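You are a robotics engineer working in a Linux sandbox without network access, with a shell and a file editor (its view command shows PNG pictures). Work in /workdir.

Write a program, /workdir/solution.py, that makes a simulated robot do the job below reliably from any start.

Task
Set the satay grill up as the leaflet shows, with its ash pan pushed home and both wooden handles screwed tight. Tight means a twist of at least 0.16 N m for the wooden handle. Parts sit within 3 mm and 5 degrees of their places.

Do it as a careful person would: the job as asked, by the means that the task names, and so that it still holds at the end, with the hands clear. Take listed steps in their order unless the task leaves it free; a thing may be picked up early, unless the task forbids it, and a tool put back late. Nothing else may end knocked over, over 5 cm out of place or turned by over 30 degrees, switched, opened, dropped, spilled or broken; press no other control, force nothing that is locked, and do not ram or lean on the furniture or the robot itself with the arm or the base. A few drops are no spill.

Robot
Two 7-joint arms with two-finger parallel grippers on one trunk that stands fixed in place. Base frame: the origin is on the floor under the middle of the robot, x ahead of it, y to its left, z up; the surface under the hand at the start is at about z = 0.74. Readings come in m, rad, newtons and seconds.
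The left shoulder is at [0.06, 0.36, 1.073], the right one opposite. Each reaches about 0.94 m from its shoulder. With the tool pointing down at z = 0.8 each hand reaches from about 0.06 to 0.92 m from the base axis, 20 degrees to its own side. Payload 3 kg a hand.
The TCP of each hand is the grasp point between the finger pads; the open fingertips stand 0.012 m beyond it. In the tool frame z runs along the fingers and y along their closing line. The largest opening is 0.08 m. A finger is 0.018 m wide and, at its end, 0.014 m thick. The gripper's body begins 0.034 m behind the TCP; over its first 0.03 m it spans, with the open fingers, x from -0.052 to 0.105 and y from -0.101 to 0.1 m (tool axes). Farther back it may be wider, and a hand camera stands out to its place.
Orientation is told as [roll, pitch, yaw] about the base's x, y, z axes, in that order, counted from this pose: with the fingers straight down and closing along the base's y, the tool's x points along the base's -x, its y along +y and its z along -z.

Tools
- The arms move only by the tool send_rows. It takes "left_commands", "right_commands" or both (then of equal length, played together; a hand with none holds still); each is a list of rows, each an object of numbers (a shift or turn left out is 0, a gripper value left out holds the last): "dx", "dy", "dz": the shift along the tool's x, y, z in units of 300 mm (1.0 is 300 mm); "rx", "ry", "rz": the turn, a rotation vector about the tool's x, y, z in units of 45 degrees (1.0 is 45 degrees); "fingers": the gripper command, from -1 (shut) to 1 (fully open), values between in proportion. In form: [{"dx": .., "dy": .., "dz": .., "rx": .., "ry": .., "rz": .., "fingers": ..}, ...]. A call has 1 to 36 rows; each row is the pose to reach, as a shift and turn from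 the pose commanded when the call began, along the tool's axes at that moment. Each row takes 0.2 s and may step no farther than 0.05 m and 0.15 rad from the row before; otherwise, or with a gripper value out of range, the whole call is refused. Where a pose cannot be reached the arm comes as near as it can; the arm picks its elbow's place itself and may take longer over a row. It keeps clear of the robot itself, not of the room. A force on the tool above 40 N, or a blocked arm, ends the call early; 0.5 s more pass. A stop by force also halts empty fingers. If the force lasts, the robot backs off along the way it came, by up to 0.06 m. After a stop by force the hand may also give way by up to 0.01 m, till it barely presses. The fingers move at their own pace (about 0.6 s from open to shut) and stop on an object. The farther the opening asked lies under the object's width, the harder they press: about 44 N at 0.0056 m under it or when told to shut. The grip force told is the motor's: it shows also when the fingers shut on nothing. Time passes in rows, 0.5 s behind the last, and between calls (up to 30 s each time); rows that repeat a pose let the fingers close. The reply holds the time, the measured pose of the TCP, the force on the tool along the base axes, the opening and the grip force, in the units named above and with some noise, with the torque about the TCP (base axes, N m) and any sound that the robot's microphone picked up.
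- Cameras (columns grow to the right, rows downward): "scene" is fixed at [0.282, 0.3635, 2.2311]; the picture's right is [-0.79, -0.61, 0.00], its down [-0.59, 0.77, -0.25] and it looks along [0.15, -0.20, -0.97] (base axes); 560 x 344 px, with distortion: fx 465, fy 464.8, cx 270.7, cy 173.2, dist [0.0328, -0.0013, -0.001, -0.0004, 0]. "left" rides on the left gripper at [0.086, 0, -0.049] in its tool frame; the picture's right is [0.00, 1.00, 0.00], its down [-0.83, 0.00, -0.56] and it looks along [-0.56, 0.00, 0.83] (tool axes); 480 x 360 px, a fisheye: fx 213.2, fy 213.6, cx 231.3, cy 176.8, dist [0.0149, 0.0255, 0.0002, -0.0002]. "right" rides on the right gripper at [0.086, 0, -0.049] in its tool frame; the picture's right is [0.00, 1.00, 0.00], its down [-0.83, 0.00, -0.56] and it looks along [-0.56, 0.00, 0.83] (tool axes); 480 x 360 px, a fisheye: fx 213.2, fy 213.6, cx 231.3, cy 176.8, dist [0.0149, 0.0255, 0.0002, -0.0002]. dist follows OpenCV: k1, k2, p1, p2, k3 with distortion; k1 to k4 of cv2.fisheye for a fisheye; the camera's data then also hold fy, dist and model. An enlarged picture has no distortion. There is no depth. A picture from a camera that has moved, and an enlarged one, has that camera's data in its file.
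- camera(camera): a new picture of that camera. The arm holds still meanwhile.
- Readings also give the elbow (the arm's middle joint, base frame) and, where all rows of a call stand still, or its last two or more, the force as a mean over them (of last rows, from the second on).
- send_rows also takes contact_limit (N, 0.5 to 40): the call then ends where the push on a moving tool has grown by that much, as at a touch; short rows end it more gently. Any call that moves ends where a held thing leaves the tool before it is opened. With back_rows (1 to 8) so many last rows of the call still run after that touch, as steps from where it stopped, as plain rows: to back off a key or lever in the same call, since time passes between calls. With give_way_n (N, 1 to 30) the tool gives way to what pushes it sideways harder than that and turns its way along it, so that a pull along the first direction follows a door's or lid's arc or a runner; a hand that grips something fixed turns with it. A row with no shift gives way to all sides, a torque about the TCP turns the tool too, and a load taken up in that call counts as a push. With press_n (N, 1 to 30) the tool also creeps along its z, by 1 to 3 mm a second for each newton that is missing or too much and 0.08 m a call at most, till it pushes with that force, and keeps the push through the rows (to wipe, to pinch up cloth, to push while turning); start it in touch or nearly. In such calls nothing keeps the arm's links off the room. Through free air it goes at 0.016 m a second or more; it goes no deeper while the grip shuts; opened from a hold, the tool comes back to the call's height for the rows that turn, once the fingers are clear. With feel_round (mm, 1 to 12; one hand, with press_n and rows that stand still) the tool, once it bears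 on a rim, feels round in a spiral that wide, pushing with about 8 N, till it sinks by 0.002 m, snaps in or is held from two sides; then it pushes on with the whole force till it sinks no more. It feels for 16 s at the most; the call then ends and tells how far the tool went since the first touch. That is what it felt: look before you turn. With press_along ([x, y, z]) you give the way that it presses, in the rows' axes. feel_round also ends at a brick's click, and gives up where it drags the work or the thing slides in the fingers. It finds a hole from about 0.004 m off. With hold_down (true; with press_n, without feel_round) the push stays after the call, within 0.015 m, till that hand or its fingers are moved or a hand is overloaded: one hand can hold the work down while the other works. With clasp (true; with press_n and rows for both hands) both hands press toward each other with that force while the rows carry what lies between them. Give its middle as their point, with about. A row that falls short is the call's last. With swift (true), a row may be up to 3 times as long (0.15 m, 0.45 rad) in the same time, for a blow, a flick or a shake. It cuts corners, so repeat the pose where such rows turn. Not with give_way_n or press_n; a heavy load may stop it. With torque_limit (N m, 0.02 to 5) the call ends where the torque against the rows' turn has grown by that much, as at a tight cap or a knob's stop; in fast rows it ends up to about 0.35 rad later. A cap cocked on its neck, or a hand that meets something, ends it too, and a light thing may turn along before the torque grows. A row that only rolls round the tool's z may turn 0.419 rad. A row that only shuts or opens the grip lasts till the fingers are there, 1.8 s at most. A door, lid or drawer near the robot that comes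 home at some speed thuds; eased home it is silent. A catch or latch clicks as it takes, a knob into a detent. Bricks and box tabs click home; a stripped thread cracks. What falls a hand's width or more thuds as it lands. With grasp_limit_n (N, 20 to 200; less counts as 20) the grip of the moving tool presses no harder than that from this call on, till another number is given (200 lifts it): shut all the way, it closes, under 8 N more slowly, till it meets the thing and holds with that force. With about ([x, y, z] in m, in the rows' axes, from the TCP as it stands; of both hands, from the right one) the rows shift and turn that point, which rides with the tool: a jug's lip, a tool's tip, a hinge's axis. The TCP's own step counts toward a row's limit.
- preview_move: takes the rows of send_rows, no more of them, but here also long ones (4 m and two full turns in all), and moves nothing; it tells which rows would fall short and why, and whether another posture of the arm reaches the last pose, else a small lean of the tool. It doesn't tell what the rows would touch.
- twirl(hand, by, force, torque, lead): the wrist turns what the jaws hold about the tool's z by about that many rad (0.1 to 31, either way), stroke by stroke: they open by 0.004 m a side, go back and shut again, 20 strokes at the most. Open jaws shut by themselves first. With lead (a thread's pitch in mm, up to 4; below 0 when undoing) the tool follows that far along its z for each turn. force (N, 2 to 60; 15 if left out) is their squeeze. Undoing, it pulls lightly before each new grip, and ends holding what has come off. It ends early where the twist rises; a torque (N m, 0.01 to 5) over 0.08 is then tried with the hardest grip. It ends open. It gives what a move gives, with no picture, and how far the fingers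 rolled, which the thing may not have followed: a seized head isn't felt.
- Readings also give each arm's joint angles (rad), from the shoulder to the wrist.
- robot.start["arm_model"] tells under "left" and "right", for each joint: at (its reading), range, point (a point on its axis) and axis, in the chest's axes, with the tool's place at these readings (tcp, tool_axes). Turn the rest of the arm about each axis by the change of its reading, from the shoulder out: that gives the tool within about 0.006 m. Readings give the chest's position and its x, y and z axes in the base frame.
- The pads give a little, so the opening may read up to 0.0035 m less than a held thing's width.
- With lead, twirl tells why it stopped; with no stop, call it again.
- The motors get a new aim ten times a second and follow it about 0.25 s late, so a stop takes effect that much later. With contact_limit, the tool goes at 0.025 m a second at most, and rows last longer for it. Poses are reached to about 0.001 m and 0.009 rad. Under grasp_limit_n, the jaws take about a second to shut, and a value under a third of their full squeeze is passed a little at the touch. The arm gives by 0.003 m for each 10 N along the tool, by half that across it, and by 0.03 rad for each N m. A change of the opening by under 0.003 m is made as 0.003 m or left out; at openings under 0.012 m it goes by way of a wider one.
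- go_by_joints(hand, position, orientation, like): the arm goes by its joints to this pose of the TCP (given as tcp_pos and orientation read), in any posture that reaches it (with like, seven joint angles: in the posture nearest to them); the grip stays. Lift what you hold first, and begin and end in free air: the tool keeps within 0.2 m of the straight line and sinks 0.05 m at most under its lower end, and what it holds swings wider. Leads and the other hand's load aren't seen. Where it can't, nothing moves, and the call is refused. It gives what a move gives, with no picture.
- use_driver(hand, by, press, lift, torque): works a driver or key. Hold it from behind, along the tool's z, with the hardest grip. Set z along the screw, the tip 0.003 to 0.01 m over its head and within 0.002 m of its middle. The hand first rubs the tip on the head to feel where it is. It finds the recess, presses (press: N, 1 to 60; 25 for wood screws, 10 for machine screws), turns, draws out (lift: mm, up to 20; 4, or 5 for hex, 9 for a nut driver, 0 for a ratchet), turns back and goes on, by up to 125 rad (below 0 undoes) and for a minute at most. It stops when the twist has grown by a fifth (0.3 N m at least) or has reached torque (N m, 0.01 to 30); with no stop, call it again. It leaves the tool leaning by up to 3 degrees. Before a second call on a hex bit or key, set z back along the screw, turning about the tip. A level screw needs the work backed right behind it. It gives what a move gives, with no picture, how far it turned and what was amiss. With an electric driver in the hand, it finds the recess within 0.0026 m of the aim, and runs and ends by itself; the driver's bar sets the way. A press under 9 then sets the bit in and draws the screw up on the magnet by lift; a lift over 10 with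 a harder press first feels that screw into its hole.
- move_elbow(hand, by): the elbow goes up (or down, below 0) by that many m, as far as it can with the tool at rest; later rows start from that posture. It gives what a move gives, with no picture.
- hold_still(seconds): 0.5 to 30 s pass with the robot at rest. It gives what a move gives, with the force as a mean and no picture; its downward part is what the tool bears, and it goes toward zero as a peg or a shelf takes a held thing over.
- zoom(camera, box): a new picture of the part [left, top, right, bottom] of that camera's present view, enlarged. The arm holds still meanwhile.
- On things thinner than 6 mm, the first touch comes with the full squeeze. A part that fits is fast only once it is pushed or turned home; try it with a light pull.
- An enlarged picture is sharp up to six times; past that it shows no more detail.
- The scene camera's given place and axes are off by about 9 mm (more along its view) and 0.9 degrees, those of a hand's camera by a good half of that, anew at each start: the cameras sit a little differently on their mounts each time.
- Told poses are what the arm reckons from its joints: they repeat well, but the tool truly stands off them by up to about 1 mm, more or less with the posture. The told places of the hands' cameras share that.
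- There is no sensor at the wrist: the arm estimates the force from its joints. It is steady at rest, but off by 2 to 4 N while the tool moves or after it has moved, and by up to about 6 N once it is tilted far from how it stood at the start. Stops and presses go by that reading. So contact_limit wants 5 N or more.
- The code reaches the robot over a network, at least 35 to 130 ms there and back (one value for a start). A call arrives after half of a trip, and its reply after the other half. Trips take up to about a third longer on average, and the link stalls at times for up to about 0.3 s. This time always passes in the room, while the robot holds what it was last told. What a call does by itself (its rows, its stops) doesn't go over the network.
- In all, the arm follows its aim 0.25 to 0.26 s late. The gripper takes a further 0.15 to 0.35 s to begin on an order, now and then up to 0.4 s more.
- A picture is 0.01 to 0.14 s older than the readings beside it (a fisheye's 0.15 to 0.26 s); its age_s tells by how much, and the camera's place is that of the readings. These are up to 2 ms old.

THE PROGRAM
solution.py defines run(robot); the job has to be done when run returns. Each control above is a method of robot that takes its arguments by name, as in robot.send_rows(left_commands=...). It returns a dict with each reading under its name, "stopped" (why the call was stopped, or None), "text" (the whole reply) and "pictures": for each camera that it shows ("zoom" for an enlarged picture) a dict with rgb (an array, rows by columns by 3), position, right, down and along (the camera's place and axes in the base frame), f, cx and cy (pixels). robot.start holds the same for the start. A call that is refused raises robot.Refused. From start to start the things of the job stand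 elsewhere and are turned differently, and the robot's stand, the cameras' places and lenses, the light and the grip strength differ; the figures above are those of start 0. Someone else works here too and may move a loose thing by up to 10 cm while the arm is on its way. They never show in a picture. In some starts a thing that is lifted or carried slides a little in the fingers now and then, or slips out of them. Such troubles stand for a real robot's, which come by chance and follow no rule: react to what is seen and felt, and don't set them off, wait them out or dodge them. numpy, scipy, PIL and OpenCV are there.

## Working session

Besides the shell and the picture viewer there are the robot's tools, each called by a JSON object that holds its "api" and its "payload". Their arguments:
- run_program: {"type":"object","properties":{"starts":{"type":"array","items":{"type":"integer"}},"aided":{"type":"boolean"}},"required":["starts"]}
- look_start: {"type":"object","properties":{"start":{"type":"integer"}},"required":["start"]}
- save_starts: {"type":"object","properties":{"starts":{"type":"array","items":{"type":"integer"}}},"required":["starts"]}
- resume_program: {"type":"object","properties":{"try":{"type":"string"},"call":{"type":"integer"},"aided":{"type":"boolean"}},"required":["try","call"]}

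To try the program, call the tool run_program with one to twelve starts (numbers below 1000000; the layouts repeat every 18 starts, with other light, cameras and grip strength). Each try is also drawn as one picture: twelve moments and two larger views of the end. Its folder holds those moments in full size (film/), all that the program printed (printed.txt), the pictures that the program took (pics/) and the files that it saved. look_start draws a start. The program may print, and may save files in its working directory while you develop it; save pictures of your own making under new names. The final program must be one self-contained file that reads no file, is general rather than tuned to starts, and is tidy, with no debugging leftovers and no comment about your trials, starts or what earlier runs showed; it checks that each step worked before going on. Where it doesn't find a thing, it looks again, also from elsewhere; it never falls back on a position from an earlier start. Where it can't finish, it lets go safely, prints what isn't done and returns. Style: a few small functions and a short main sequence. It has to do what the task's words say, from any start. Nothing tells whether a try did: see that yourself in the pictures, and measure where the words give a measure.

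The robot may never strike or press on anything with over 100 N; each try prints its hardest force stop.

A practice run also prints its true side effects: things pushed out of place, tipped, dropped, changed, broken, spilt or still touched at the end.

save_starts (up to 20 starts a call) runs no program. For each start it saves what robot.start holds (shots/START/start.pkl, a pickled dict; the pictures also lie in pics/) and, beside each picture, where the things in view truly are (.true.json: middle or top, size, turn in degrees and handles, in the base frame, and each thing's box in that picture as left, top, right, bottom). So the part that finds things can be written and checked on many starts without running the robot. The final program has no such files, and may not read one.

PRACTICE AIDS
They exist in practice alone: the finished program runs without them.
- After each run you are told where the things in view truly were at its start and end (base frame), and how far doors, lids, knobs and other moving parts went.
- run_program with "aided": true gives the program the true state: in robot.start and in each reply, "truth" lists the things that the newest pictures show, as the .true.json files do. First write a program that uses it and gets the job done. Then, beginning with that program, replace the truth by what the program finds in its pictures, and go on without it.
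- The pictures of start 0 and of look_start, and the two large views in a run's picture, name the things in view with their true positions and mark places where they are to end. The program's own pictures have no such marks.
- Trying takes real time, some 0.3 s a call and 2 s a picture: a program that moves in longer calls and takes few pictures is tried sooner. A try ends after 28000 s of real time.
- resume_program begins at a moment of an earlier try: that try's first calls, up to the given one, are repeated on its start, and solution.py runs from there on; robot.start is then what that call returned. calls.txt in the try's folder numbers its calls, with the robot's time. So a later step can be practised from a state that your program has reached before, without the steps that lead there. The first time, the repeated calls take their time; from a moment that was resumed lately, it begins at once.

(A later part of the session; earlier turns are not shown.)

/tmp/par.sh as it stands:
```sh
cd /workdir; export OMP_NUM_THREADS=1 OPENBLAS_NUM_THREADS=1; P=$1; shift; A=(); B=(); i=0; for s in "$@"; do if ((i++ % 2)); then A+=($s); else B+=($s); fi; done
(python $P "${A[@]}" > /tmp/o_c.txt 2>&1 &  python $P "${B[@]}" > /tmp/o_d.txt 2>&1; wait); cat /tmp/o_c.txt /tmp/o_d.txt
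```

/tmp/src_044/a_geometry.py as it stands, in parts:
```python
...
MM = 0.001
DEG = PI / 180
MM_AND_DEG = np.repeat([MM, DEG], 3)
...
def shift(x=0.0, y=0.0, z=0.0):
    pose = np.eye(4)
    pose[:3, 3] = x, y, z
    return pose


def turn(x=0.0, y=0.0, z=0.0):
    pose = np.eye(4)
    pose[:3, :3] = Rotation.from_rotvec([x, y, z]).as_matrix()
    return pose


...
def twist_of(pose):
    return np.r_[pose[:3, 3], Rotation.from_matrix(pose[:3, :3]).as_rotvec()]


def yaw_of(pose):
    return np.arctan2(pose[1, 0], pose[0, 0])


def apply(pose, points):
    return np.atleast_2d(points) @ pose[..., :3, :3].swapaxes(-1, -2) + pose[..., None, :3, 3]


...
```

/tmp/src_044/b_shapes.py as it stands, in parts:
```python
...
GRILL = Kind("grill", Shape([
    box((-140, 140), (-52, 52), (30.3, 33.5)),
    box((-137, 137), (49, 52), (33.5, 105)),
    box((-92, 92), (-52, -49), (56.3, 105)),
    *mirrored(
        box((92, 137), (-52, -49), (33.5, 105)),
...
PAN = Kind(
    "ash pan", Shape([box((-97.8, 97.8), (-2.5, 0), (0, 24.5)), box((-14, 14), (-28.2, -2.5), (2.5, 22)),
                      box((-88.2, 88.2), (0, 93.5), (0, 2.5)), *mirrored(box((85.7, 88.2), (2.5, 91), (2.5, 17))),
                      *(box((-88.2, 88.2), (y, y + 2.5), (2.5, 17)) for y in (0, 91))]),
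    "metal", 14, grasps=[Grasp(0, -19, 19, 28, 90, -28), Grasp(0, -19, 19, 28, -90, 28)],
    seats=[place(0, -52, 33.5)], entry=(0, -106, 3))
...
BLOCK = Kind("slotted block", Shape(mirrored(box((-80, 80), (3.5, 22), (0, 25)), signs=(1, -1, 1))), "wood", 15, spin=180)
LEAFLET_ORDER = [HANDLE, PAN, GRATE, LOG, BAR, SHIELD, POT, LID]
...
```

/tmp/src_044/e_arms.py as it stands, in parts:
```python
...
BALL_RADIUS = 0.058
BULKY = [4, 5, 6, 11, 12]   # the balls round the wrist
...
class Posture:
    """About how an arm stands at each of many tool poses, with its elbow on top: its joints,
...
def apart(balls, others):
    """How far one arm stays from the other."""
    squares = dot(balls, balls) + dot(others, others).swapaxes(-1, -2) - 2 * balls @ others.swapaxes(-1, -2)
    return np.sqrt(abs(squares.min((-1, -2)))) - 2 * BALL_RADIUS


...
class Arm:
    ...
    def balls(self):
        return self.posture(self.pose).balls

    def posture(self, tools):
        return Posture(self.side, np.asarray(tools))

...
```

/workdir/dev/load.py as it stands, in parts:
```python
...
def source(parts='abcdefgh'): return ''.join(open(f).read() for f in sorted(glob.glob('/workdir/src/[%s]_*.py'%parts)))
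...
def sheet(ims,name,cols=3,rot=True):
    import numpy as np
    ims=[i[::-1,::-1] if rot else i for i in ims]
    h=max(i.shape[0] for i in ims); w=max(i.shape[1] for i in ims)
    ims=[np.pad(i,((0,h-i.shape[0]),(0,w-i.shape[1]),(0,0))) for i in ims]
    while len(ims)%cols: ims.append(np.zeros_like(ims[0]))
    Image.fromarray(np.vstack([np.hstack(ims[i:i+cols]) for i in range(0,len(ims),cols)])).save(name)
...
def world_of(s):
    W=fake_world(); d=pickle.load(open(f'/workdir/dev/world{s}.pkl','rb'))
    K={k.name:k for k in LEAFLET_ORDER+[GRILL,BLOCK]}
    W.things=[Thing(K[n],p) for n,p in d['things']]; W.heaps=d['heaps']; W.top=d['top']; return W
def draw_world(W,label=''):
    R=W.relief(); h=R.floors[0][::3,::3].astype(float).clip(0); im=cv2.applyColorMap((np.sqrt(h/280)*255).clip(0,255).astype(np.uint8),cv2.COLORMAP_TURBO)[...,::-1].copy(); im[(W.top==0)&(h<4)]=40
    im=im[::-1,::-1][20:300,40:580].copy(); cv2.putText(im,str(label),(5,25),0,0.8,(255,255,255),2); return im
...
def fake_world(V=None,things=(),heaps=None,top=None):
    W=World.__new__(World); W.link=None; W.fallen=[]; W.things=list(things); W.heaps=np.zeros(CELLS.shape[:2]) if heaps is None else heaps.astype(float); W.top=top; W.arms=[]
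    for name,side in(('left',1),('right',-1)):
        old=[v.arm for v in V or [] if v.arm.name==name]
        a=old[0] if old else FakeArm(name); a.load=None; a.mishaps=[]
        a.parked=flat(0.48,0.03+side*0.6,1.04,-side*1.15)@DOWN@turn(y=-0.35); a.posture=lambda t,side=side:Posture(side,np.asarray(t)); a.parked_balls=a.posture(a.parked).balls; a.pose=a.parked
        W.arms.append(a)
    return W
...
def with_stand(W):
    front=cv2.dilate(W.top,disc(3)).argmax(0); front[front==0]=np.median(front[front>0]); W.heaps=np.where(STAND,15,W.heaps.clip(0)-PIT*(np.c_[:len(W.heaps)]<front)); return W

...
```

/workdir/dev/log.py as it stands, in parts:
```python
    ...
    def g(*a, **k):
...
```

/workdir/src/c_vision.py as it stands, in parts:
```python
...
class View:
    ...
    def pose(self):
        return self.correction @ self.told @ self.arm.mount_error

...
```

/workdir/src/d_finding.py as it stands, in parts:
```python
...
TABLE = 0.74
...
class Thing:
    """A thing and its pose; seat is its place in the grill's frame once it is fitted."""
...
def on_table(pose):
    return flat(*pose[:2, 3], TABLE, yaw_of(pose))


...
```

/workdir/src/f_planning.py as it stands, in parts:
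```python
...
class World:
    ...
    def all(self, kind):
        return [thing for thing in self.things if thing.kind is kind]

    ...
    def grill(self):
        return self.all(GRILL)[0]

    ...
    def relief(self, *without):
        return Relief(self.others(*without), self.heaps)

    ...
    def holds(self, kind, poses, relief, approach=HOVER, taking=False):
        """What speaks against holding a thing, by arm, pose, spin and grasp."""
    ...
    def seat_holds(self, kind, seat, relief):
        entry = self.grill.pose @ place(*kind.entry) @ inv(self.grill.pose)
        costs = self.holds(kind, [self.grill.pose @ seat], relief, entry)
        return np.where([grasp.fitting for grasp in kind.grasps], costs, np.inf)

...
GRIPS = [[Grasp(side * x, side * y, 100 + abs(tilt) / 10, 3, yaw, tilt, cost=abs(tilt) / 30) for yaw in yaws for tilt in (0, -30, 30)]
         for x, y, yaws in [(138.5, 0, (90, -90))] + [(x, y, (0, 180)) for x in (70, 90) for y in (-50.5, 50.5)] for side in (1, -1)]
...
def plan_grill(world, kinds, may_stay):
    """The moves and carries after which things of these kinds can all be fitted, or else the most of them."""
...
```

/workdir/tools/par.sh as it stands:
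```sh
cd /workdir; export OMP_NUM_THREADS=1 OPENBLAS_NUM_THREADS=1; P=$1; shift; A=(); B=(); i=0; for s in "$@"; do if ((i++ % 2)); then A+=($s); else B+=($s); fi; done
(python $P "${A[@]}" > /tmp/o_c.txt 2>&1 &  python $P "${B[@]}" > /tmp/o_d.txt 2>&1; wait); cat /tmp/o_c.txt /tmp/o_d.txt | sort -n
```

```bash
cd /workdir; sed -n '/^\[49 /,/^\[76 /p' runs/045_start1015/log.txt | cut -c1-700; sed -n 49,77p runs/045_start1015/calls.txt | xargs; echo; sed -n 28,60p runs/044_start1015/calls.txt | xargs;  grep -l "would meet" runs/*/log.txt; grep -h "would meet" runs/0[34]*/log.txt | cut -c1-420; ls runs/045_start1015/*.pkl
```

```text
[49 144s]    fit refit grill q 0.79 chg [1.0, -0.2, 0.0, 0.0, 0.0, -0.2] 
[49 144s] CARRY_GRILL
[53 162s]    go_by_joints {'before': [1.822, 0.222, -2.431, 2.337, 0.545, 1.117, -2.051], 'after': [-0.524, -0.169, -0.052, 2.349, 0.384, 1.052, -1.923]}  UNTWIST [([1.4, -1.2, -0.2], 0.0139)]
[57 173s]    move_elbow {'hand': 'left', 'by': 0.2}  left hand out of reach, approached as far as the arm can: row 1 [([1.6, -0.5, 0.9], 0.0136)]
[61 180s]    fit refit grill q 0.82 chg [1.0, -0.6, 0.0, 0.0, 0.0, 0.1] 
[71 202s]    send_rows {}  left hand out of reach, approached as far as the arm can: row 27 (row 27: the arm would meet the other arm; short by 0.005 m and 0.035 rad) / [[-2.421, -0.311, 2.85, 2.29, 1.229, 0.091, -1.204], [0.3, 0.846, 0.365, 1.29, -0.307, 1.056, -1.96]] [([3.5, -3.7, -7.6], 0.0029), ([-1.3, 4.5, -9.8], 0.0032)]
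[72 202s] TROUBLE in carry_grill the robot refused send_rows: row 1 steps farther than a row can; nothing moved
[72 202s] LET_GO
[76 209s] LOOK_ROUND
49 144.3 s camera 50 150.1 s send_rows 51 151.7 s send_rows 52 157.3 s send_rows 53 162.2 s go_by_joints 54 163.6 s send_rows 55 165.2 s send_rows 56 170.7 s send_rows 57 173.0 s move_elbow 58 174.4 s send_rows 59 180.0 s send_rows 60 180.1 s camera 61 180.2 s camera 62 182.3 s send_rows 63 183.3 s send_rows 64 184.3 s send_rows 65 186.9 s send_rows 66 188.8 s send_rows 67 189.8 s send_rows 68 192.4 s send_rows 69 193.8 s send_rows 70 195.0 s send_rows 71 202.0 s send_rows 72 204.1 s send_rows 73 205.8 s send_rows 74 207.2 s send_rows 75 208.6 s send_rows 76 213.0 s send_rows 77 216.9 s go_by_joints

28 71.7 s camera 29 103.1 s send_rows 30 107.6 s send_rows 31 109.2 s send_rows 32 114.9 s send_rows 33 115.0 s camera 34 115.1 s camera 35 117.3 s send_rows 36 118.3 s send_rows 37 119.3 s send_rows 38 122.0 s send_rows 39 123.8 s send_rows 40 124.8 s send_rows 41 125.8 s send_rows 42 128.4 s send_rows 43 129.6 s send_rows 44 130.6 s send_rows 45 138.6 s send_rows 46 142.4 s send_rows 47 144.0 s send_rows 48 145.2 s send_rows 49 147.2 s send_rows 50 147.3 s camera 51 147.5 s camera 52 149.1 s send_rows 53 150.6 s send_rows 54 152.0 s send_rows 55 153.4 s send_rows 56 158.9 s send_rows 57 160.5 s send_rows 58 166.0 s send_rows 59 170.8 s go_by_joints 60 172.2 s send_rows
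runs/018_start43/log.txt
runs/019_start54/log.txt
runs/026_start89/log.txt
runs/030_start226/log.txt
runs/045_start1015/log.txt
[121 293s]    send_rows {}  right hand out of reach, approached as far as the arm can: row 20 (row 20: the arm would meet the other arm; short by 0.032 m and 0.07 rad) / [[0.684, 0.923, -0.517, 1.206, 0.454, 1.122, -2.993], [-0.134, 0.546, 0.747, 1.929, -0.504, 0.845, 0.819]] [([-1.3, -1.2, 0.5], 0.0137)]
[165 428s]    send_rows {}  right hand out of reach, approached as far as the arm can: row 20 (row 20: the arm would meet the other arm; short by 0.004 m and 0.0 rad) / [[0.208, 0.871, 0.216, 1.206, -0.182, 1.087, -2.704], [0.094, 0.541, 0.541, 1.859, -0.36, 0.841, 0.806]] [([1.1, -0.8, -0.3], 0.0144)]
[172 436s]    send_rows {'contact_limit': 15}  right hand out of reach, approached as far as the arm can: row 1 (row 1: the arm would meet the other arm; short by 0.007 m and 0.0 rad) / [[0.168, 0.96, 0.272, 1.22, -0.267, 0.995, -2.669], [0.099, 0.55, 0.534, 1.861, -0.365, 0.826, 0.819]] [([0.4, -0.5, 0.6], 0.0144)]
[212 565s]    send_rows {}  right hand out of reach, approached as far as the arm can: row 19 (row 19: the arm would meet the other arm; short by 0.016 m and 0.035 rad) / [[0.407, 0.85, -0.079, 1.227, 0.068, 1.068, -2.82], [0.661, 0.438, -0.089, 1.918, 0.047, 0.78, 0.513]] [([0.6, -1.1, 0.3], 0.014)]
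[251 690s]    send_rows {}  right hand out of reach, approached as far as the arm can: row 19 (row 19: the arm would meet the other arm; short by 0.013 m and 0.035 rad) / [[0.382, 0.85, -0.044, 1.225, 0.037, 1.068, -2.803], [0.14, 0.504, 0.476, 1.895, -0.325, 0.813, 0.764]] [([-0.4, -0.2, -0.6], 0.014)]
[291 817s]    send_rows {}  right hand out of reach, approached as far as the arm can: row 20 (row 20: the arm would meet the other arm; short by 0.004 m and 0.0 rad) / [[0.204, 0.867, 0.218, 1.215, -0.187, 1.075, -2.704], [0.456, 0.476, 0.145, 1.869, -0.089, 0.801, 0.642]] [([1.0, -0.9, -1.5], 0.014)]
[296 823s]    send_rows {'contact_limit': 15}  right hand out of reach, approached as far as the arm can: row 2 (row 2: the arm would meet the other arm; short by 0.015 m and 0.0 rad) / [[0.176, 0.96, 0.262, 1.216, -0.253, 0.993, -2.681], [0.459, 0.499, 0.143, 1.869, -0.093, 0.778, 0.646]] [([0.7, -0.8, -0.6], 0.014)]
[336 952s]    send_rows {}  right hand out of reach, approached as far as the arm can: row 20 (row 20: the arm would meet the other arm; short by 0.017 m and 0.035 rad) / [[0.461, 0.86, -0.166, 1.211, 0.145, 1.079, -2.854], [0.26, 0.464, 0.339, 1.915, -0.225, 0.787, 0.691]] [([-0.2, -2.2, -0.2], 0.014)]
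[71 202s]    send_rows {}  left hand out of reach, approached as far as the arm can: row 27 (row 27: the arm would meet the other arm; short by 0.005 m and 0.035 rad) / [[-2.421, -0.311, 2.85, 2.29, 1.229, 0.091, -1.204], [0.3, 0.846, 0.365, 1.29, -0.307, 1.056, -1.96]] [([3.5, -3.7, -7.6], 0.0029), ([-1.3, 4.5, -9.8], 0.0032)]
runs/045_start1015/fits.pkl
runs/045_start1015/state028.pkl
runs/045_start1015/state076.pkl
runs/045_start1015/state113.pkl
runs/045_start1015/state134.pkl
runs/045_start1015/state155.pkl
runs/045_start1015/state179.pkl
runs/045_start1015/state202.pkl
runs/045_start1015/state226.pkl
runs/045_start1015/state243.pkl
runs/045_start1015/state260.pkl
runs/045_start1015/state283.pkl
runs/045_start1015/state313.pkl
runs/045_start1015/state338.pkl
runs/045_start1015/state365.pkl
runs/045_start1015/state388.pkl
runs/045_start1015/state411.pkl
runs/045_start1015/state445.pkl
runs/045_start1015/state471.pkl
runs/045_start1015/state494.pkl
runs/045_start1015/state518.pkl
runs/045_start1015/truths.pkl
```

View /workdir/runs/045_start1015/film.png

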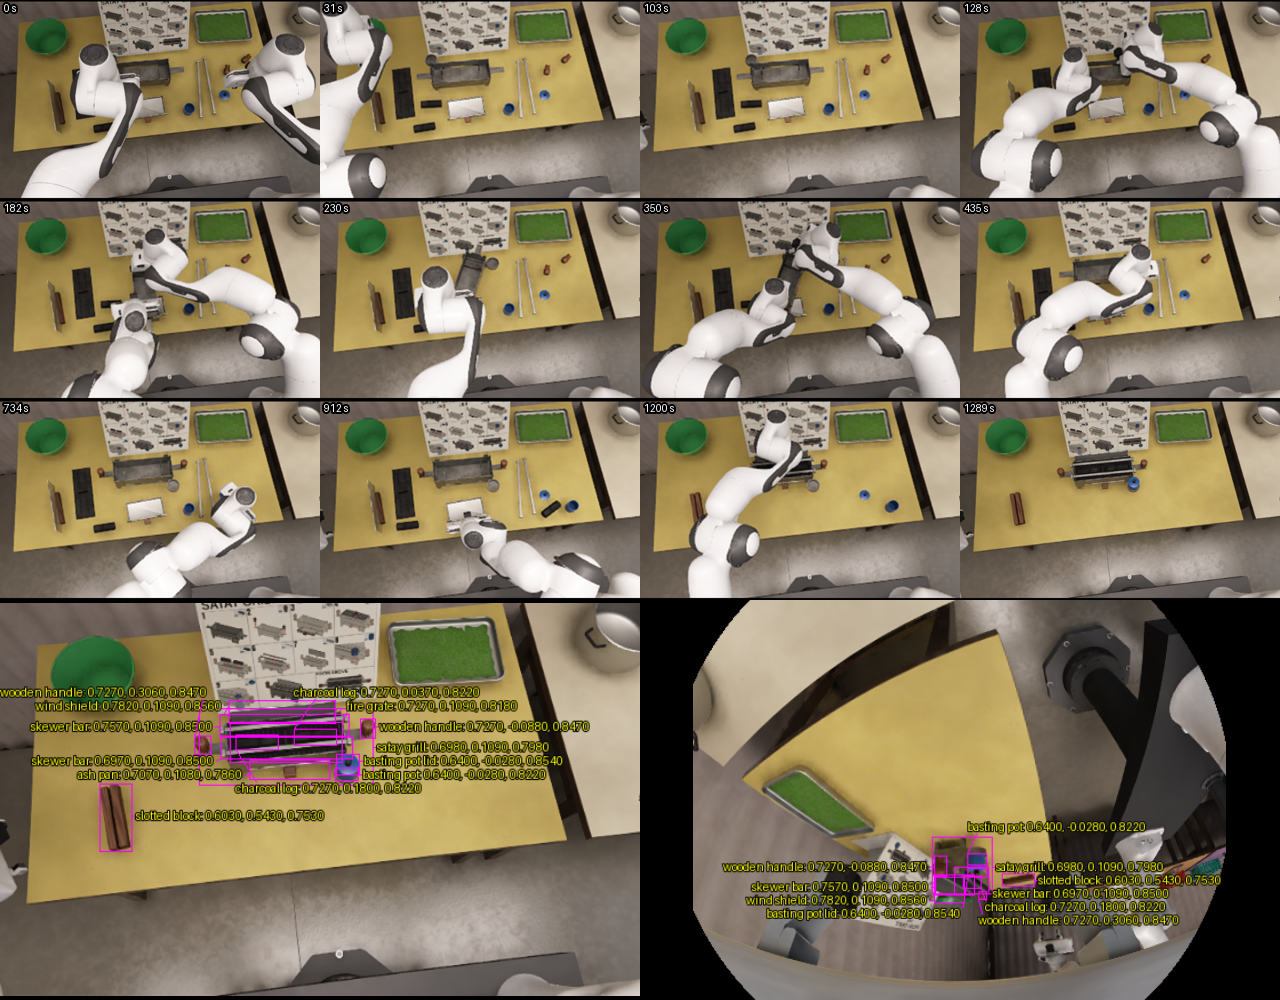

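```bash
cd /workdir; ls shots | head -30 | xargs; grep -ln "arm_model" /tmp/*.py dev/*.py tools/*.py | head; cat > /tmp/y8.py <<'E'
exec(open('/workdir/dev/load.py').read()); exec(source('abcdefg'))
S=pickle.load(open(sorted(glob.glob('/workdir/shots/*/start.pkl'))[0],'rb')); M=S['arm_model']
def fk(name,q):
    m=M[name]; J=m['joints'] if 'joints' in m else m; T=np.eye(4); pts=[]
    for j,a in zip(J,q):
        p=np.array(j['point']); pts.append(apply(T,p)[0]); T=T@shift(*p)@turn(*np.array(j['axis'])*(a-j['at']))@shift(*-p)
    tool=shift(*m['tcp']); tool[:3,:3]=np.array(m['tool_axes']).T
    C=shift(0,0,1.073); return C@T@tool, apply(C,np.array(pts))
if __name__=='__main__':
  for L,R in [([-2.421,-0.311,2.85,2.29,1.229,0.091,-1.204],[0.3,0.846,0.365,1.29,-0.307,1.056,-1.96]),([0.208,0.871,0.216,1.206,-0.182,1.087,-2.704],[0.094,0.541,0.541,1.859,-0.36,0.841,0.806])]:
    P=[]
    for n,s,q in (('left',1,L),('right',-1,R)):
        T,pts=fk(n,q); p=Posture(s,T); P.append(p)
        print(n,np.round(T[:3,3],3),'z',np.round(T[:3,2],2),'x',np.round(T[:3,0],2),'slack %.2f'%p.slack,'model joints',np.round(p.joints,2)); print(' real elbow,wrist',np.round(pts[3],3),np.round(pts[5],3),'model',np.round(p.balls[0],3),np.round(p.balls[6],3))
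    d=cdist(P[0].balls,P[1].balls)-2*BALL_RADIUS; print('apart %.3f'%d.min(),np.unravel_index(d.argmin(),d.shape),'bulky %.3f'%(apart(P[0].balls[BULKY],P[1].balls[BULKY])-0.03))
E
python /tmp/y8.py
```

```text
0 1 10 11 12 13 14 15 16 17 2 3 4 5 6 7 8 9
dev/t_ik.pyTraceback (most recent call last):
  File "/tmp/y8.py", line 13, in <module>
    T,pts=fk(n,q); p=Posture(s,T); P.append(p)
          ~~^^^^^
  File "/tmp/y8.py", line 6, in fk
    p=np.array(j['point']); pts.append(apply(T,p)[0]); T=T@shift(*p)@turn(*np.array(j['axis'])*(a-j['at']))@shift(*-p)
               ~^^^^^^^^^
TypeError: string indices must be integers, not 'str'
```

```bash
cd /workdir; python - <<'E'
import pickle; S=pickle.load(open('/workdir/shots/0/start.pkl','rb')); m=S['arm_model']['left']; print({k:(v if k in('tcp','tool_axes') else str(v)[:150]) for k,v in m.items()})
E
```

```text
{'at': '[0.08622, -0.12811, 0.05585, 2.12337, 0.00768, 1.14616, 0.13945]', 'range': '[[-2.86234, 2.86234], [-1.72788, 1.72788], [-2.86234, 2.86234], [0.10472, 3.03687], [-2.86234, 2.86234], [-0.57596, 3.12414], [-3.64774, 2.07694]]', 'point': '[[0.06, 0.36, 0.0], [0.06, 0.36, 0.0], [0.0198, 0.3635, 0.3134], [0.1008, 0.3519, 0.3239], [0.4809, 0.2983, 0.2409], [0.4809, 0.2983, 0.2409], [0.5681', 'axis': '[[0.0, 0.0, -1.0], [0.0861, 0.9963, 0.0], [0.1273, -0.011, -0.9918], [0.1411, 0.99, 0.0071], [-0.9025, 0.1256, 0.412], [0.1379, 0.9904, 0.0001], [-0.0', 'slides': '[False, False, False, False, False, False, False]', 'tcp': [0.5681, 0.2862, 0.0339], 'tool_axes': [[-1.0, -0.0011, -0.0001], [-0.0011, 1.0, 0.0001], [0.0001, 0.0001, -1.0]]}
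```

```bash
cd /workdir; python - <<'E'
s=open('/tmp/y8.py').read()
s=s.replace("J=m['joints'] if 'joints' in m else m;","J=[dict(at=a,point=p,axis=x) for a,p,x in zip(m['at'],m['point'],m['axis'])];")
open('/tmp/y8.py','w').write(s)
E
python /tmp/y8.py; cat > /tmp/y9.py <<'E'
exec(open('/workdir/dev/load.py').read()); exec(source('abcdefg'))
st=pickle.load(open('/workdir/runs/045_start1015/state028.pkl','rb')); K={k.name:k for k in LEAFLET_ORDER+[GRILL,BLOCK]}
W=fake_world(None,[Thing(K[n],p) for n,p,_ in st['things']],st['heaps'],st['top']); W.untight=None
cl,ca=plan_grill(W,LEAFLET_ORDER[:4],True)
for c in ca:
    print(np.round(c.path[-1][:3,3],3),round(yaw_of(c.path[-1])/DEG),[[ (i,j) for i,G in enumerate(GRIPS) for j,g in enumerate(G) if g is x] for x in c.grips])
    L,R=[a.posture(c.path@g.pose) for a,g in zip(W.arms,c.grips)]
    for i in range(0,len(c.path),3): print('  ',i,round(yaw_of(c.path[i])/DEG),'apart %.3f bulky %.3f'%(apart(L.balls[i],R.balls[i]),apart(L.balls[i][BULKY],R.balls[i][BULKY])-0.03),'slack %.2f %.2f'%(L.slack[i],R.slack[i]),np.round(L.joints[i],2))
E
python /tmp/y9.py
```

```text
left [0.615 0.186 0.904] z [ 0.45 -0.22 -0.87] x [-0.78  0.39 -0.5 ] slack 1.00 model joints [ 0.29  0.28  0.    2.43  0.11 -0.07 -0.27]
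 real elbow,wrist [0.205 0.264 1.35 ] [0.461 0.171 1.067] model [0.219 0.312 1.354] [0.446 0.244 1.041]
right [0.695 0.034 0.899] z [ 0.    0.01 -1.  ] x [ 0.89 -0.46 -0.  ] slack 1.00 model joints [ 0.55  0.81  0.    1.3   0.    1.03 -2.11]
 real elbow,wrist [ 0.326 -0.247  1.225] [ 0.627 -0.024  1.106] model [ 0.303 -0.21   1.231] [ 0.62  -0.014  1.106]
apart 0.061 (np.int64(7), np.int64(7)) bulky 0.115
left [0.771 0.099 0.899] z [-0. -0. -1.] x [ 1.  0. -0.] slack 1.00 model joints [ 0.35  0.86  0.    1.21  0.    1.08 -2.79]
 real elbow,wrist [0.344 0.282 1.215] [0.692 0.136 1.107] model [0.335 0.259 1.217] [0.689 0.13  1.107]
right [ 0.59  -0.006  0.902] z [-0.  0. -1.] x [-1.   -0.01  0.  ] slack 1.00 model joints [0.59 0.47 0.   1.87 0.   0.8  0.58]
 real elbow,wrist [ 0.278 -0.297  1.307] [ 0.531 -0.07   1.109] model [ 0.24  -0.24   1.317] [ 0.518 -0.055  1.109]
apart 0.048 (np.int64(5), np.int64(11)) bulky 0.018
[0.62  0.11  0.775] 0 [[(8, 3)], [(9, 1)]]
   0 89 apart 0.100 bulky 0.153 slack 1.00 1.00 [ 0.24  0.48  0.    1.93  0.    0.73 -1.35]
   3 81 apart 0.100 bulky 0.153 slack 1.00 1.00 [ 0.23  0.49  0.    1.92  0.    0.73 -1.5 ]
   6 72 apart 0.100 bulky 0.153 slack 1.00 1.00 [ 0.22  0.5   0.    1.9   0.    0.74 -1.66]
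   9 64 apart 0.100 bulky 0.153 slack 1.00 1.00 [ 0.22  0.52  0.    1.87  0.    0.75 -1.8 ]
   12 56 apart 0.100 bulky 0.153 slack 1.00 1.00 [ 0.22  0.53  0.    1.85  0.    0.76 -1.95]
   15 47 apart 0.100 bulky 0.151 slack 1.00 1.00 [ 0.22  0.55  0.    1.82  0.    0.77 -2.09]
   18 39 apart 0.100 bulky 0.139 slack 1.00 1.00 [ 0.23  0.57  0.    1.79  0.    0.79 -2.23]
   21 31 apart 0.100 bulky 0.127 slack 1.00 1.00 [ 0.24  0.58  0.    1.76  0.    0.8  -2.37]
   24 22 apart 0.100 bulky 0.111 slack 1.00 1.00 [ 0.25  0.6   0.    1.73  0.    0.81 -2.5 ]
   27 14 apart 0.100 bulky 0.093 slack 1.00 1.00 [ 0.27  0.61  0.    1.71  0.    0.82 -2.63]
   30 6 apart 0.093 bulky 0.074 slack 1.00 1.00 [ 0.28  0.62  0.    1.69  0.    0.83 -2.76]
[0.74 0.11 0.8 ] -90 [[(3, 1)], [(2, 3)]]
   0 0 apart 0.060 bulky 0.077 slack 1.00 1.00 [ 0.42  0.17  0.    2.58 -0.27 -0.03  0.66]
   3 -8 apart 0.060 bulky 0.092 slack 1.00 1.00 [ 0.37  0.2   0.    2.55 -0.15 -0.11  0.36]
   6 -17 apart 0.060 bulky 0.104 slack 1.00 1.00 [ 0.33  0.24  0.    2.5  -0.03 -0.12  0.06]
   9 -25 apart 0.060 bulky 0.115 slack 1.00 1.00 [ 0.3   0.28  0.    2.44  0.1  -0.08 -0.23]
   12 -34 apart 0.060 bulky 0.115 slack 1.00 1.00 [ 0.26  0.31  0.    2.36  0.21  0.01 -0.5 ]
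   15 -42 apart 0.060 bulky 0.115 slack 1.00 1.00 [ 0.23  0.36  0.    2.26  0.31  0.13 -0.73]
   18 -51 apart 0.060 bulky 0.115 slack 1.00 1.00 [ 0.2   0.41  0.    2.15  0.39  0.27 -0.94]
   21 -59 apart 0.060 bulky 0.115 slack 1.00 1.00 [ 0.17  0.47  0.    2.02  0.45  0.42 -1.13]
   24 -67 apart 0.060 bulky 0.115 slack 1.00 1.00 [ 0.15  0.54  0.    1.87  0.49  0.57 -1.29]
   27 -76 apart 0.060 bulky 0.110 slack 1.00 1.00 [ 0.14  0.62  0.    1.71  0.52  0.72 -1.43]
   30 -84 apart 0.060 bulky 0.100 slack 1.00 1.00 [ 0.13  0.72  0.    1.52  0.54  0.88 -1.56]
```

```bash
cd /workdir; ls dev/world*.pkl | xargs; cat /tmp/t9.py; cat > /tmp/y10.py <<'E'
exec(open('/workdir/dev/load.py').read()); exec(source('abcdefg'))
for s in sys.argv[1:]:
    W=with_stand(world_of(int(s))); W.untight=None; t=time.time()
    cl,ca=plan_grill(W,LEAFLET_ORDER[:4],True); out=[]
    for c in ca:
        L,R=[a.posture(c.path@g.pose) for a,g in zip(W.arms,c.grips)]
        out.append('-> %s %d g%s lift %.0f bend %.2f %.2f room %.3f'%(np.round(c.path[-1][:2,3],2).tolist(),round(yaw_of(c.path[-1])/DEG),[(i,j) for x in c.grips for i,G in enumerate(GRIPS) for j,g in enumerate(G) if g is x],(c.path[0][2,3]-TABLE)/MM,L.joints[:,5].min(),R.joints[:,5].min(),np.minimum(apart(L.balls,R.balls),apart(L.balls[:,BULKY],R.balls[:,BULKY])-0.03).min()))
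    print(s,'%.0fs'%(time.time()-t),'yaw %d'%round(yaw_of(W.grill.pose)/DEG),[m.thing.kind.name for m in cl],*out,flush=True)
E
bash /tmp/par.sh /tmp/y10.py $(seq 0 17) | sort -n
```

```text
dev/world0.pkl dev/world1.pkl dev/world10.pkl dev/world1079.pkl dev/world11.pkl dev/world1111.pkl dev/world12.pkl dev/world13.pkl dev/world14.pkl dev/world15.pkl dev/world16.pkl dev/world17.pkl dev/world2.pkl dev/world3.pkl dev/world4.pkl dev/world5.pkl dev/world6.pkl dev/world7.pkl dev/world8.pkl dev/world9.pkl
exec(open('/workdir/dev/load.py').read()); exec(source('abcdefg')); exec(open('/workdir/dev/shuffle.py').read())
fm=lambda P:'(%.2f %.2f %.0f)'%(P[0,3],P[1,3],yaw_of(P)/DEG)
def perform(W,m):
    if isinstance(m,Stroke): pretend(m); return out.append('slide%s%s'%(m.arm.name[0].upper(),fm(as_handled(m.thing).pose)))
    t=m.thing; g=[i for i,x in enumerate(t.kind.grasps) if x is m.grasp][0]
    out.append('%s%s%d%s'%(t.kind.name.split()[-1][:2],m.arm.name[0].upper(),g,'' if m.seat is not None else '>%.2f,%.2f'%tuple(m.end[:2,3]))); t.pose,t.seat=m.end,m.seat
def carry_grill(W,c):
    out.append('C%s%d'%(fm(c.path[-1]),c.grips[0].pose[0,3]*1000)); W.put_grill(on_table(c.path[-1]))
def slide(*a): raise Trouble("slide")
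_re=rehearse
def rehearse(W,kinds,c,h):
    r=_re(W,kinds,c,h)
    if r[0]: out.append('x%d'%r[0])
    return r
def play(s):
    global out
    W=with_stand(shuffled(s)); out=[fm(W.grill.pose)]; t0=time.time(); ok=False
    for attempt in range(3):
        try:
            for kinds in (LEAFLET_ORDER[:4], LEAFLET_ORDER[4:]):
                if any(map(W.free_seats, kinds)): bring_grill_near(W,kinds)
                for kind in kinds: install(W,kind)
            ok=True; break
        except Trouble as e: out.append(kind.name.split()[-1]+'-STUCK')
    print(s,'OK' if ok else 'FAIL',' '.join(out).replace('0.','.'),'%ds'%(time.time()-t0),flush=True)
    return W
if __name__=='__main__':
    for s in sys.argv[1:]: play(int(s))
0 21s yaw -90 []
1 24s yaw -91 []
2 50s yaw -96 ['skewer bar'] -> [0.76, 0.14] -90 g[(1, 3), (0, 5)] lift 15 bend 0.84 0.35 room 0.045
3 18s yaw -89 [] -> [0.71, 0.04] -80 g[(1, 0), (0, 0)] lift 15 bend 0.74 0.88 room 0.041
4 17s yaw -87 [] -> [0.74, 0.16] -90 g[(7, 0), (6, 4)] lift 15 bend 0.95 0.66 room 0.100
5 18s yaw -97 ['ash pan'] -> [0.74, 0.1] -90 g[(1, 1), (0, 5)] lift 15 bend 0.03 0.25 room 0.041
6 18s yaw -95 []
7 17s yaw 89 [] -> [0.59, 0.14] 0 g[(8, 3), (9, 1)] lift 35 bend 0.72 -0.01 room 0.056 -> [0.73, 0.12] -90 g[(7, 0), (6, 3)] lift 60 bend 0.58 0.99 room 0.042
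8 16s yaw 87 [] -> [0.59, -0.1] 0 g[(8, 3), (9, 1)] lift 60 bend 0.74 -0.13 room 0.100 -> [0.74, 0.17] -100 g[(7, 1), (6, 3)] lift 35 bend -0.13 0.78 room 0.065
9 18s yaw -98 []
10 12s yaw 84 ['ash pan', 'charcoal log'] -> [0.74, 0.05] 90 g[(0, 2), (1, 4)] lift 15 bend 0.06 0.18 room 0.041 -> [0.68, 0.05] 180 g[(2, 4), (3, 0)] lift 60 bend -0.02 0.95 room 0.060 -> [0.71, 0.04] -100 g[(9, 0), (8, 4)] lift 35 bend 0.78 -0.03 room 0.059
11 14s yaw 86 [] -> [0.65, 0.08] -180 g[(2, 4), (3, 0)] lift 35 bend -0.13 1.00 room 0.060 -> [0.73, 0.11] -90 g[(9, 0), (8, 4)] lift 35 bend 0.74 -0.01 room 0.059
12 19s yaw -91 []
13 17s yaw -96 []
14 16s yaw -92 []
15 15s yaw -88 []
16 17s yaw -90 [] -> [0.62, 0.04] -90 g[(7, 0), (6, 3)] lift 15 bend 0.74 0.64 room 0.060
17 17s yaw -90 [] -> [0.54, 0.17] -90 g[(9, 0), (8, 3)] lift 15 bend 0.43 0.83 room 0.060
```

```bash
cd /workdir; cat > solution.py <<'E'
def run(robot):
    print(robot.start["text"][:1500])
E
```

```text
(no output)
```

{"api": "resume_program", "payload": {"try": "044_start1015", "call": 45}}

```text
start 1015: the program ran to its end; ended at 139 s after 0 calls; force stops 1, the hardest at 40 N; side effects: grill box is still touched; picture: runs/046_start1015/film.png
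truly, at the start (base frame, m): satay grill middle [0.745, 0.121, 0.798], turned 89.0 degrees; ash pan middle [0.544, 0.113, 0.752], turned -88.0 degrees; fire grate middle [0.675, 0.419, 0.757], turned 3.0 degrees; charcoal log middle [0.482, 0.321, 0.757], turned -87.0 degrees; skewer bar middle [0.629, -0.165, 0.749], turned -7.0 degrees; charcoal log middle [0.594, 0.281, 0.757], turned -93.0 degrees; skewer bar middle [0.641, -0.219, 0.749], turned -1.0 degrees; wind shield middle [0.603, 0.543, 0.788], turned 9.0 degrees; basting pot middle [0.521, -0.091, 0.764], turned -9.0 degrees; basting pot lid middle [0.579, -0.286, 0.755], turned 116.0 degrees; wooden handle middle [0.709, -0.322, 0.756], turned -19.0 degrees; wooden handle middle [0.76, -0.434, 0.756], turned -55.0 degrees
truly, at the end (base frame, m): satay grill middle [0.744, 0.083, 0.819], turned 61.0 degrees; ash pan middle [0.544, 0.113, 0.752], turned -88.0 degrees; fire grate middle [0.675, 0.419, 0.757], turned 3.0 degrees; charcoal log middle [0.482, 0.321, 0.757], turned -87.0 degrees; skewer bar middle [0.629, -0.165, 0.749], turned -7.0 degrees; charcoal log middle [0.594, 0.281, 0.757], turned -93.0 degrees; skewer bar middle [0.641, -0.219, 0.749], turned -1.0 degrees; wind shield middle [0.603, 0.543, 0.788], turned 9.0 degrees; basting pot middle [0.521, -0.091, 0.764], turned -9.0 degrees; basting pot lid middle [0.579, -0.286, 0.755], turned 116.0 degrees; wooden handle middle [0.709, -0.322, 0.756], turned -19.0 degrees; wooden handle middle [0.76, -0.434, 0.756], turned -55.0 degrees; grill leaflet middle [0.953, 0.066, 0.873], turned -90.0 degrees; slotted block middle [0.603, 0.543, 0.753], turned -81.0 degrees
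t: 138.6
left_tcp_pos: [0.712, 0.1897, 0.8773]
left_orientation: [0.002, 0.002, -2.822]
left_contact_force: [3.7, 2.6, -9.4]
left_ft_torque: [0.03, 0.11, 0.96]
left_opening: 0.0203
left_grip_force: 24.8
left_joint angles: [-0.201, 0.686, 0.529, 1.698, -0.431, 0.873, -2.311]
left_elbow: [0.318, 0.37, 1.273]
right_tcp_pos: [0.5667, 0.0372, 0.878]
right_orientation: [0.002, -0.525, 0.291]
right_contact_force: [1.4, -0.9, 1.0]
right_ft_torque: [0.17, 0.16, 0.0]
right_opening: 0.0038
right_grip_force: 0.0
right_joint angles: [1.332, 0.579, -0.586, 2.157, 0.503, 0.044, 0.105]
right_elbow: [0.1588, -0.1472, 1.3001]
left joints allow a turn about the tool's z of: [1.571, -5.061]
right joints allow a turn about the tool's z of: [2.443, -5.061]
chest position: [0.0003, 0.0001, 1.0732]
chest axes: [[1.0, 0.0, -0.0003], [0.0, 1.0, -0.0002], [0.0003, 0.0002, 1.0]]
stops so far: 1, the hardest at 40 N
```

{"api": "resume_program", "payload": {"try": "044_start1015", "call": 46}}

```text
start 1015: the program ran to its end; ended at 142 s after 0 calls; force stops 0; side effects: grill box is still touched; picture: runs/047_start1015/film.png
truly, at the start (base frame, m): satay grill middle [0.745, 0.121, 0.798], turned 89.0 degrees; ash pan middle [0.544, 0.113, 0.752], turned -88.0 degrees; fire grate middle [0.675, 0.419, 0.757], turned 3.0 degrees; charcoal log middle [0.482, 0.321, 0.757], turned -87.0 degrees; skewer bar middle [0.629, -0.165, 0.749], turned -7.0 degrees; charcoal log middle [0.594, 0.281, 0.757], turned -93.0 degrees; skewer bar middle [0.641, -0.219, 0.749], turned -1.0 degrees; wind shield middle [0.603, 0.543, 0.788], turned 9.0 degrees; basting pot middle [0.521, -0.091, 0.764], turned -9.0 degrees; basting pot lid middle [0.579, -0.286, 0.755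], turned 116.0 degrees; wooden handle middle [0.709, -0.322, 0.756], turned -19.0 degrees; wooden handle middle [0.76, -0.434, 0.756], turned -55.0 degrees
truly, at the end (base frame, m): satay grill middle [0.712, 0.049, 0.798], turned 46.0 degrees; ash pan middle [0.544, 0.113, 0.752], turned -88.0 degrees; fire grate middle [0.675, 0.419, 0.757], turned 3.0 degrees; charcoal log middle [0.482, 0.321, 0.757], turned -87.0 degrees; skewer bar middle [0.629, -0.165, 0.749], turned -7.0 degrees; charcoal log middle [0.594, 0.281, 0.757], turned -93.0 degrees; skewer bar middle [0.641, -0.219, 0.749], turned -1.0 degrees; wind shield middle [0.603, 0.543, 0.788], turned 9.0 degrees; basting pot middle [0.521, -0.091, 0.764], turned -9.0 degrees; basting pot lid middle [0.579, -0.286, 0.755], turned 116.0 degrees; wooden handle middle [0.709, -0.322, 0.756], turned -19.0 degrees; wooden handle middle [0.76, -0.434, 0.756], turned -55.0 degrees; grill leaflet middle [0.953, 0.066, 0.873], turned -90.0 degrees; slotted block middle [0.603, 0.543, 0.753], turned -81.0 degrees
t: 142.4
left_tcp_pos: [0.7093, 0.1601, 0.8458]
left_orientation: [0.0, -0.003, 3.141]
left_contact_force: [0.9, 4.4, 2.3]
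left_ft_torque: [-0.06, 0.29, 0.98]
left_opening: 0.0226
left_grip_force: 24.8
left_joint angles: [-0.178, 0.777, 0.559, 1.656, -0.51, 0.862, -2.548]
left_elbow: [0.335, 0.365, 1.249]
right_tcp_pos: [0.5302, 0.0596, 0.8432]
right_orientation: [0.0, -0.525, 0.002]
right_contact_force: [-0.3, -0.8, 2.8]
right_ft_torque: [0.09, 0.29, 0.13]
right_opening: 0.0038
right_grip_force: 0.0
right_joint angles: [1.66, 0.792, -0.827, 2.124, 0.571, 0.171, 0.532]
right_elbow: [0.0968, -0.0912, 1.2551]
left joints allow a turn about the tool's z of: [1.222, -5.236]
right joints allow a turn about the tool's z of: [1.92, -5.411]
chest position: [-0.0, 0.0, 1.0732]
chest axes: [[1.0, 0.0, 0.0001], [0.0, 1.0, -0.0001], [-0.0001, 0.0001, 1.0]]
stops so far: 1, the hardest at 40 N
```

```bash
cd /workdir; cp dev/final_044.py solution.py; cat runs/046*/printed.txt; echo; cat runs/047*/printed.txt
```

```text
t: 138.6
left_tcp_pos: [0.712, 0.1897, 0.8773]
left_orientation: [0.002, 0.002, -2.822]
left_contact_force: [3.7, 2.6, -9.4]
left_ft_torque: [0.03, 0.11, 0.96]
left_opening: 0.0203
left_grip_force: 24.8
left_joint angles: [-0.201, 0.686, 0.529, 1.698, -0.431, 0.873, -2.311]
left_elbow: [0.318, 0.37, 1.273]
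right_tcp_pos: [0.5667, 0.0372, 0.878]
right_orientation: [0.002, -0.525, 0.291]
right_contact_force: [1.4, -0.9, 1.0]
right_ft_torque: [0.17, 0.16, 0.0]
right_opening: 0.0038
right_grip_force: 0.0
right_joint angles: [1.332, 0.579, -0.586, 2.157, 0.503, 0.044, 0.105]
right_elbow: [0.1588, -0.1472, 1.3001]
left joints allow a turn about the tool's z of: [1.571, -5.061]
right joints allow a turn about the tool's z of: [2.443, -5.061]
chest position: [0.0003, 0.0001, 1.0732]
chest axes: [[1.0, 0.0, -0.0003], [0.0, 1.0, -0.0002], [0.0003, 0.0002, 1.0]]
stops so far: 1, the hardest at 40 N

t: 142.4
left_tcp_pos: [0.7093, 0.1601, 0.8458]
left_orientation: [0.0, -0.003, 3.141]
left_contact_force: [0.9, 4.4, 2.3]
left_ft_torque: [-0.06, 0.29, 0.98]
left_opening: 0.0226
left_grip_force: 24.8
left_joint angles: [-0.178, 0.777, 0.559, 1.656, -0.51, 0.862, -2.548]
left_elbow: [0.335, 0.365, 1.249]
right_tcp_pos: [0.5302, 0.0596, 0.8432]
right_orientation: [0.0, -0.525, 0.002]
right_contact_force: [-0.3, -0.8, 2.8]
right_ft_torque: [0.09, 0.29, 0.13]
right_opening: 0.0038
right_grip_force: 0.0
right_joint angles: [1.66, 0.792, -0.827, 2.124, 0.571, 0.171, 0.532]
right_elbow: [0.0968, -0.0912, 1.2551]
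left joints allow a turn about the tool's z of: [1.222, -5.236]
right joints allow a turn about the tool's z of: [1.92, -5.411]
chest position: [-0.0, 0.0, 1.0732]
chest axes: [[1.0, 0.0, 0.0001], [0.0, 1.0, -0.0001], [-0.0001, 0.0001, 1.0]]
stops so far: 1, the hardest at 40 N
```

```bash
cd /workdir; cat > solution.py <<'E'
def run(robot):
    print(robot.start.get("stopped")); print(robot.start["text"][:1100])
    for i in range(2):
        r = robot.send_rows(right_commands=[{"fingers": -1}])
        print(r["stopped"], *[(k, r[k]) for k in ("t", "right_tcp_pos", "right_opening", "right_grip_force", "right_contact_force", "left_contact_force", "left_opening")])
E
```

```text
(no output)
```

{"api": "resume_program", "payload": {"try": "044_start1015", "call": 44}}

```text
start 1015: the program ran to its end; ended at 133 s after 2 calls; force stops 1, the hardest at 40 N; side effects: grill box is still touched; picture: runs/048_start1015/film.png
truly, at the start (base frame, m): satay grill middle [0.745, 0.121, 0.798], turned 89.0 degrees; ash pan middle [0.544, 0.113, 0.752], turned -88.0 degrees; fire grate middle [0.675, 0.419, 0.757], turned 3.0 degrees; charcoal log middle [0.482, 0.321, 0.757], turned -87.0 degrees; skewer bar middle [0.629, -0.165, 0.749], turned -7.0 degrees; charcoal log middle [0.594, 0.281, 0.757], turned -93.0 degrees; skewer bar middle [0.641, -0.219, 0.749], turned -1.0 degrees; wind shield middle [0.603, 0.543, 0.788], turned 9.0 degrees; basting pot middle [0.521, -0.091, 0.764], turned -9.0 degrees; basting pot lid middle [0.579, -0.286, 0.755], turned 116.0 degrees; wooden handle middle [0.709, -0.322, 0.756], turned -19.0 degrees; wooden handle middle [0.76, -0.434, 0.756], turned -55.0 degrees
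truly, at the end (base frame, m): satay grill middle [0.745, 0.121, 0.798], turned 89.0 degrees; ash pan middle [0.544, 0.113, 0.752], turned -88.0 degrees; fire grate middle [0.675, 0.419, 0.757], turned 3.0 degrees; charcoal log middle [0.482, 0.321, 0.757], turned -87.0 degrees; skewer bar middle [0.629, -0.165, 0.749], turned -7.0 degrees; charcoal log middle [0.594, 0.281, 0.757], turned -93.0 degrees; skewer bar middle [0.641, -0.219, 0.749], turned -1.0 degrees; wind shield middle [0.603, 0.543, 0.788], turned 9.0 degrees; basting pot middle [0.521, -0.091, 0.764], turned -9.0 degrees; basting pot lid middle [0.579, -0.286, 0.755], turned 116.0 degrees; wooden handle middle [0.709, -0.322, 0.756], turned -19.0 degrees; wooden handle middle [0.76, -0.434, 0.756], turned -55.0 degrees; grill leaflet middle [0.953, 0.066, 0.873], turned -90.0 degrees; slotted block middle [0.603, 0.543, 0.753], turned -81.0 degrees; satay tray middle [0.97, -0.35, 0.751], turned -93.0 degrees
stopped in row 1 (right hand): the force on the tool passed its limit at 40 N (the readings are from after the stop); the commanded pose is now the measured one
t: 130.6
left_tcp_pos: [0.6671, 0.2117, 0.8399]
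left_orientation: [0.0, -0.002, -1.59]
left_contact_force: [0.2, -1.5, 0.2]
left_mean force: [0.63, -1.09, 0.52]
left_ft_torque: [0.2, 0.04, 0.16]
left_opening: 0.0029
left_grip_force: 25.0
left_joint angles: [-0.059, 0.578, 0.311, 1.922, -0.265, 0.681, -1.18]
left_elbow: [0.3, 0.3487, 1.2949]
right_tcp_pos: [0.7652, 0.0304, 0.8429]
right_orientation: [0.003, -0.527, 1.552]
right_contact_force: [-0.1, -0.4, 2.4]
right_mean force: [-0.78, -0.7, 3.9]
right_ft_torque: [0.08, 0.08, 0.0]
right_opening: 0.0038
right_grip_force: 0.0
right_joint angles: [0.194, 1.063, 0.377, 1.155, 0.234, 0.771, -1.356]
right_elbow: [0.362, -0.2698, 1.1588]
right joints allow a turn about the tool's z of: [3.665, -2.618]
chest position: [0.0001, -0.0001, 1.0732]
chest axes: [[1.0, 0.0, 0.0], [0.0, 1.0, 0.0], [0.0, 0.0, 1.0]]
stops so far: 1, the hardest at 40 N
stopped in row 1 (right hand): the force on the tool passed its limit at 40 N (the readings are from after the stop); the commanded pose is now the measured one
None ('t', 131.9) ('right_tcp_pos', [0.7649, 0.0305, 0.8424]) ('right_opening', 0.0029) ('right_grip_force', 25.0) ('right_contact_force', [-1.3, -0.4, 2.3]) ('left_contact_force', [0.4, -1.8, 0.3]) ('left_opening', 0.0029)
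None ('t', 132.7) ('right_tcp_pos', [0.7649, 0.0305, 0.8424]) ('right_opening', 0.0029) ('right_grip_force', 25.1) ('right_contact_force', [-1.4, -0.6, 2.3]) ('left_contact_force', [0.4, -1.8, 0.2]) ('left_opening', 0.0029)
```

```bash
cd /workdir; cp dev/final_044.py solution.py
```

```text
(no output)
```

```bash
cd /workdir; cat > /tmp/y11.py <<'E'
exec(open('/workdir/dev/load.py').read()); exec(source('abcdefg'))
K={k.name:k for k in LEAFLET_ORDER+[GRILL,BLOCK]}; ims=[]
for c in (113,226,313):
    st=pickle.load(open('/workdir/runs/045_start1015/state%03d.pkl'%c,'rb'))
    W=fake_world(None,[Thing(K[n],p,None if k is None else K[n].seats[k]) for n,p,k in st['things']],st['heaps'],st['top']); W.untight=None
    p=W.all(PAN)[0]; print(c,np.round(p.pose[:3,3],4),round(yaw_of(p.pose)/DEG,1),np.round(twist_of(inv(on_table(p.pose))@p.pose)/MM_AND_DEG,1))
    r=W.relief(p); print('  holds',W.holds(PAN,[p.pose],r,taking=True).ravel().round(1),'seat',W.seat_holds(PAN,PAN.seats[0],r).ravel().round(1))
    ims.append(draw_world(W,c))
sheet([cv2.resize(i,None,fx=1.5,fy=1.5,interpolation=0) for i in ims],'/tmp/a.png',cols=2,rot=False)
E
python /tmp/y11.py
```

```text
113 [0.5044 0.1137 0.7386] -86.1 [ 0.   0.  -1.4  1.3  0.2 -0. ]
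  holds [inf inf inf inf] seat [inf 3.4 3.3 inf]
226 [0.5044 0.1137 0.7386] -86.1 [ 0.   0.  -1.4  1.3  0.2 -0. ]
  holds [inf inf inf inf] seat [1.2 1.2 1.4 1.4]
313 [0.5043 0.1136 0.74  ] -86.2 [ 0.  0.  0.  0.  0. -0.]
  holds [0.5 0.5 0.3 0.3] seat [3.2 3.2 3.4 3.4]
```

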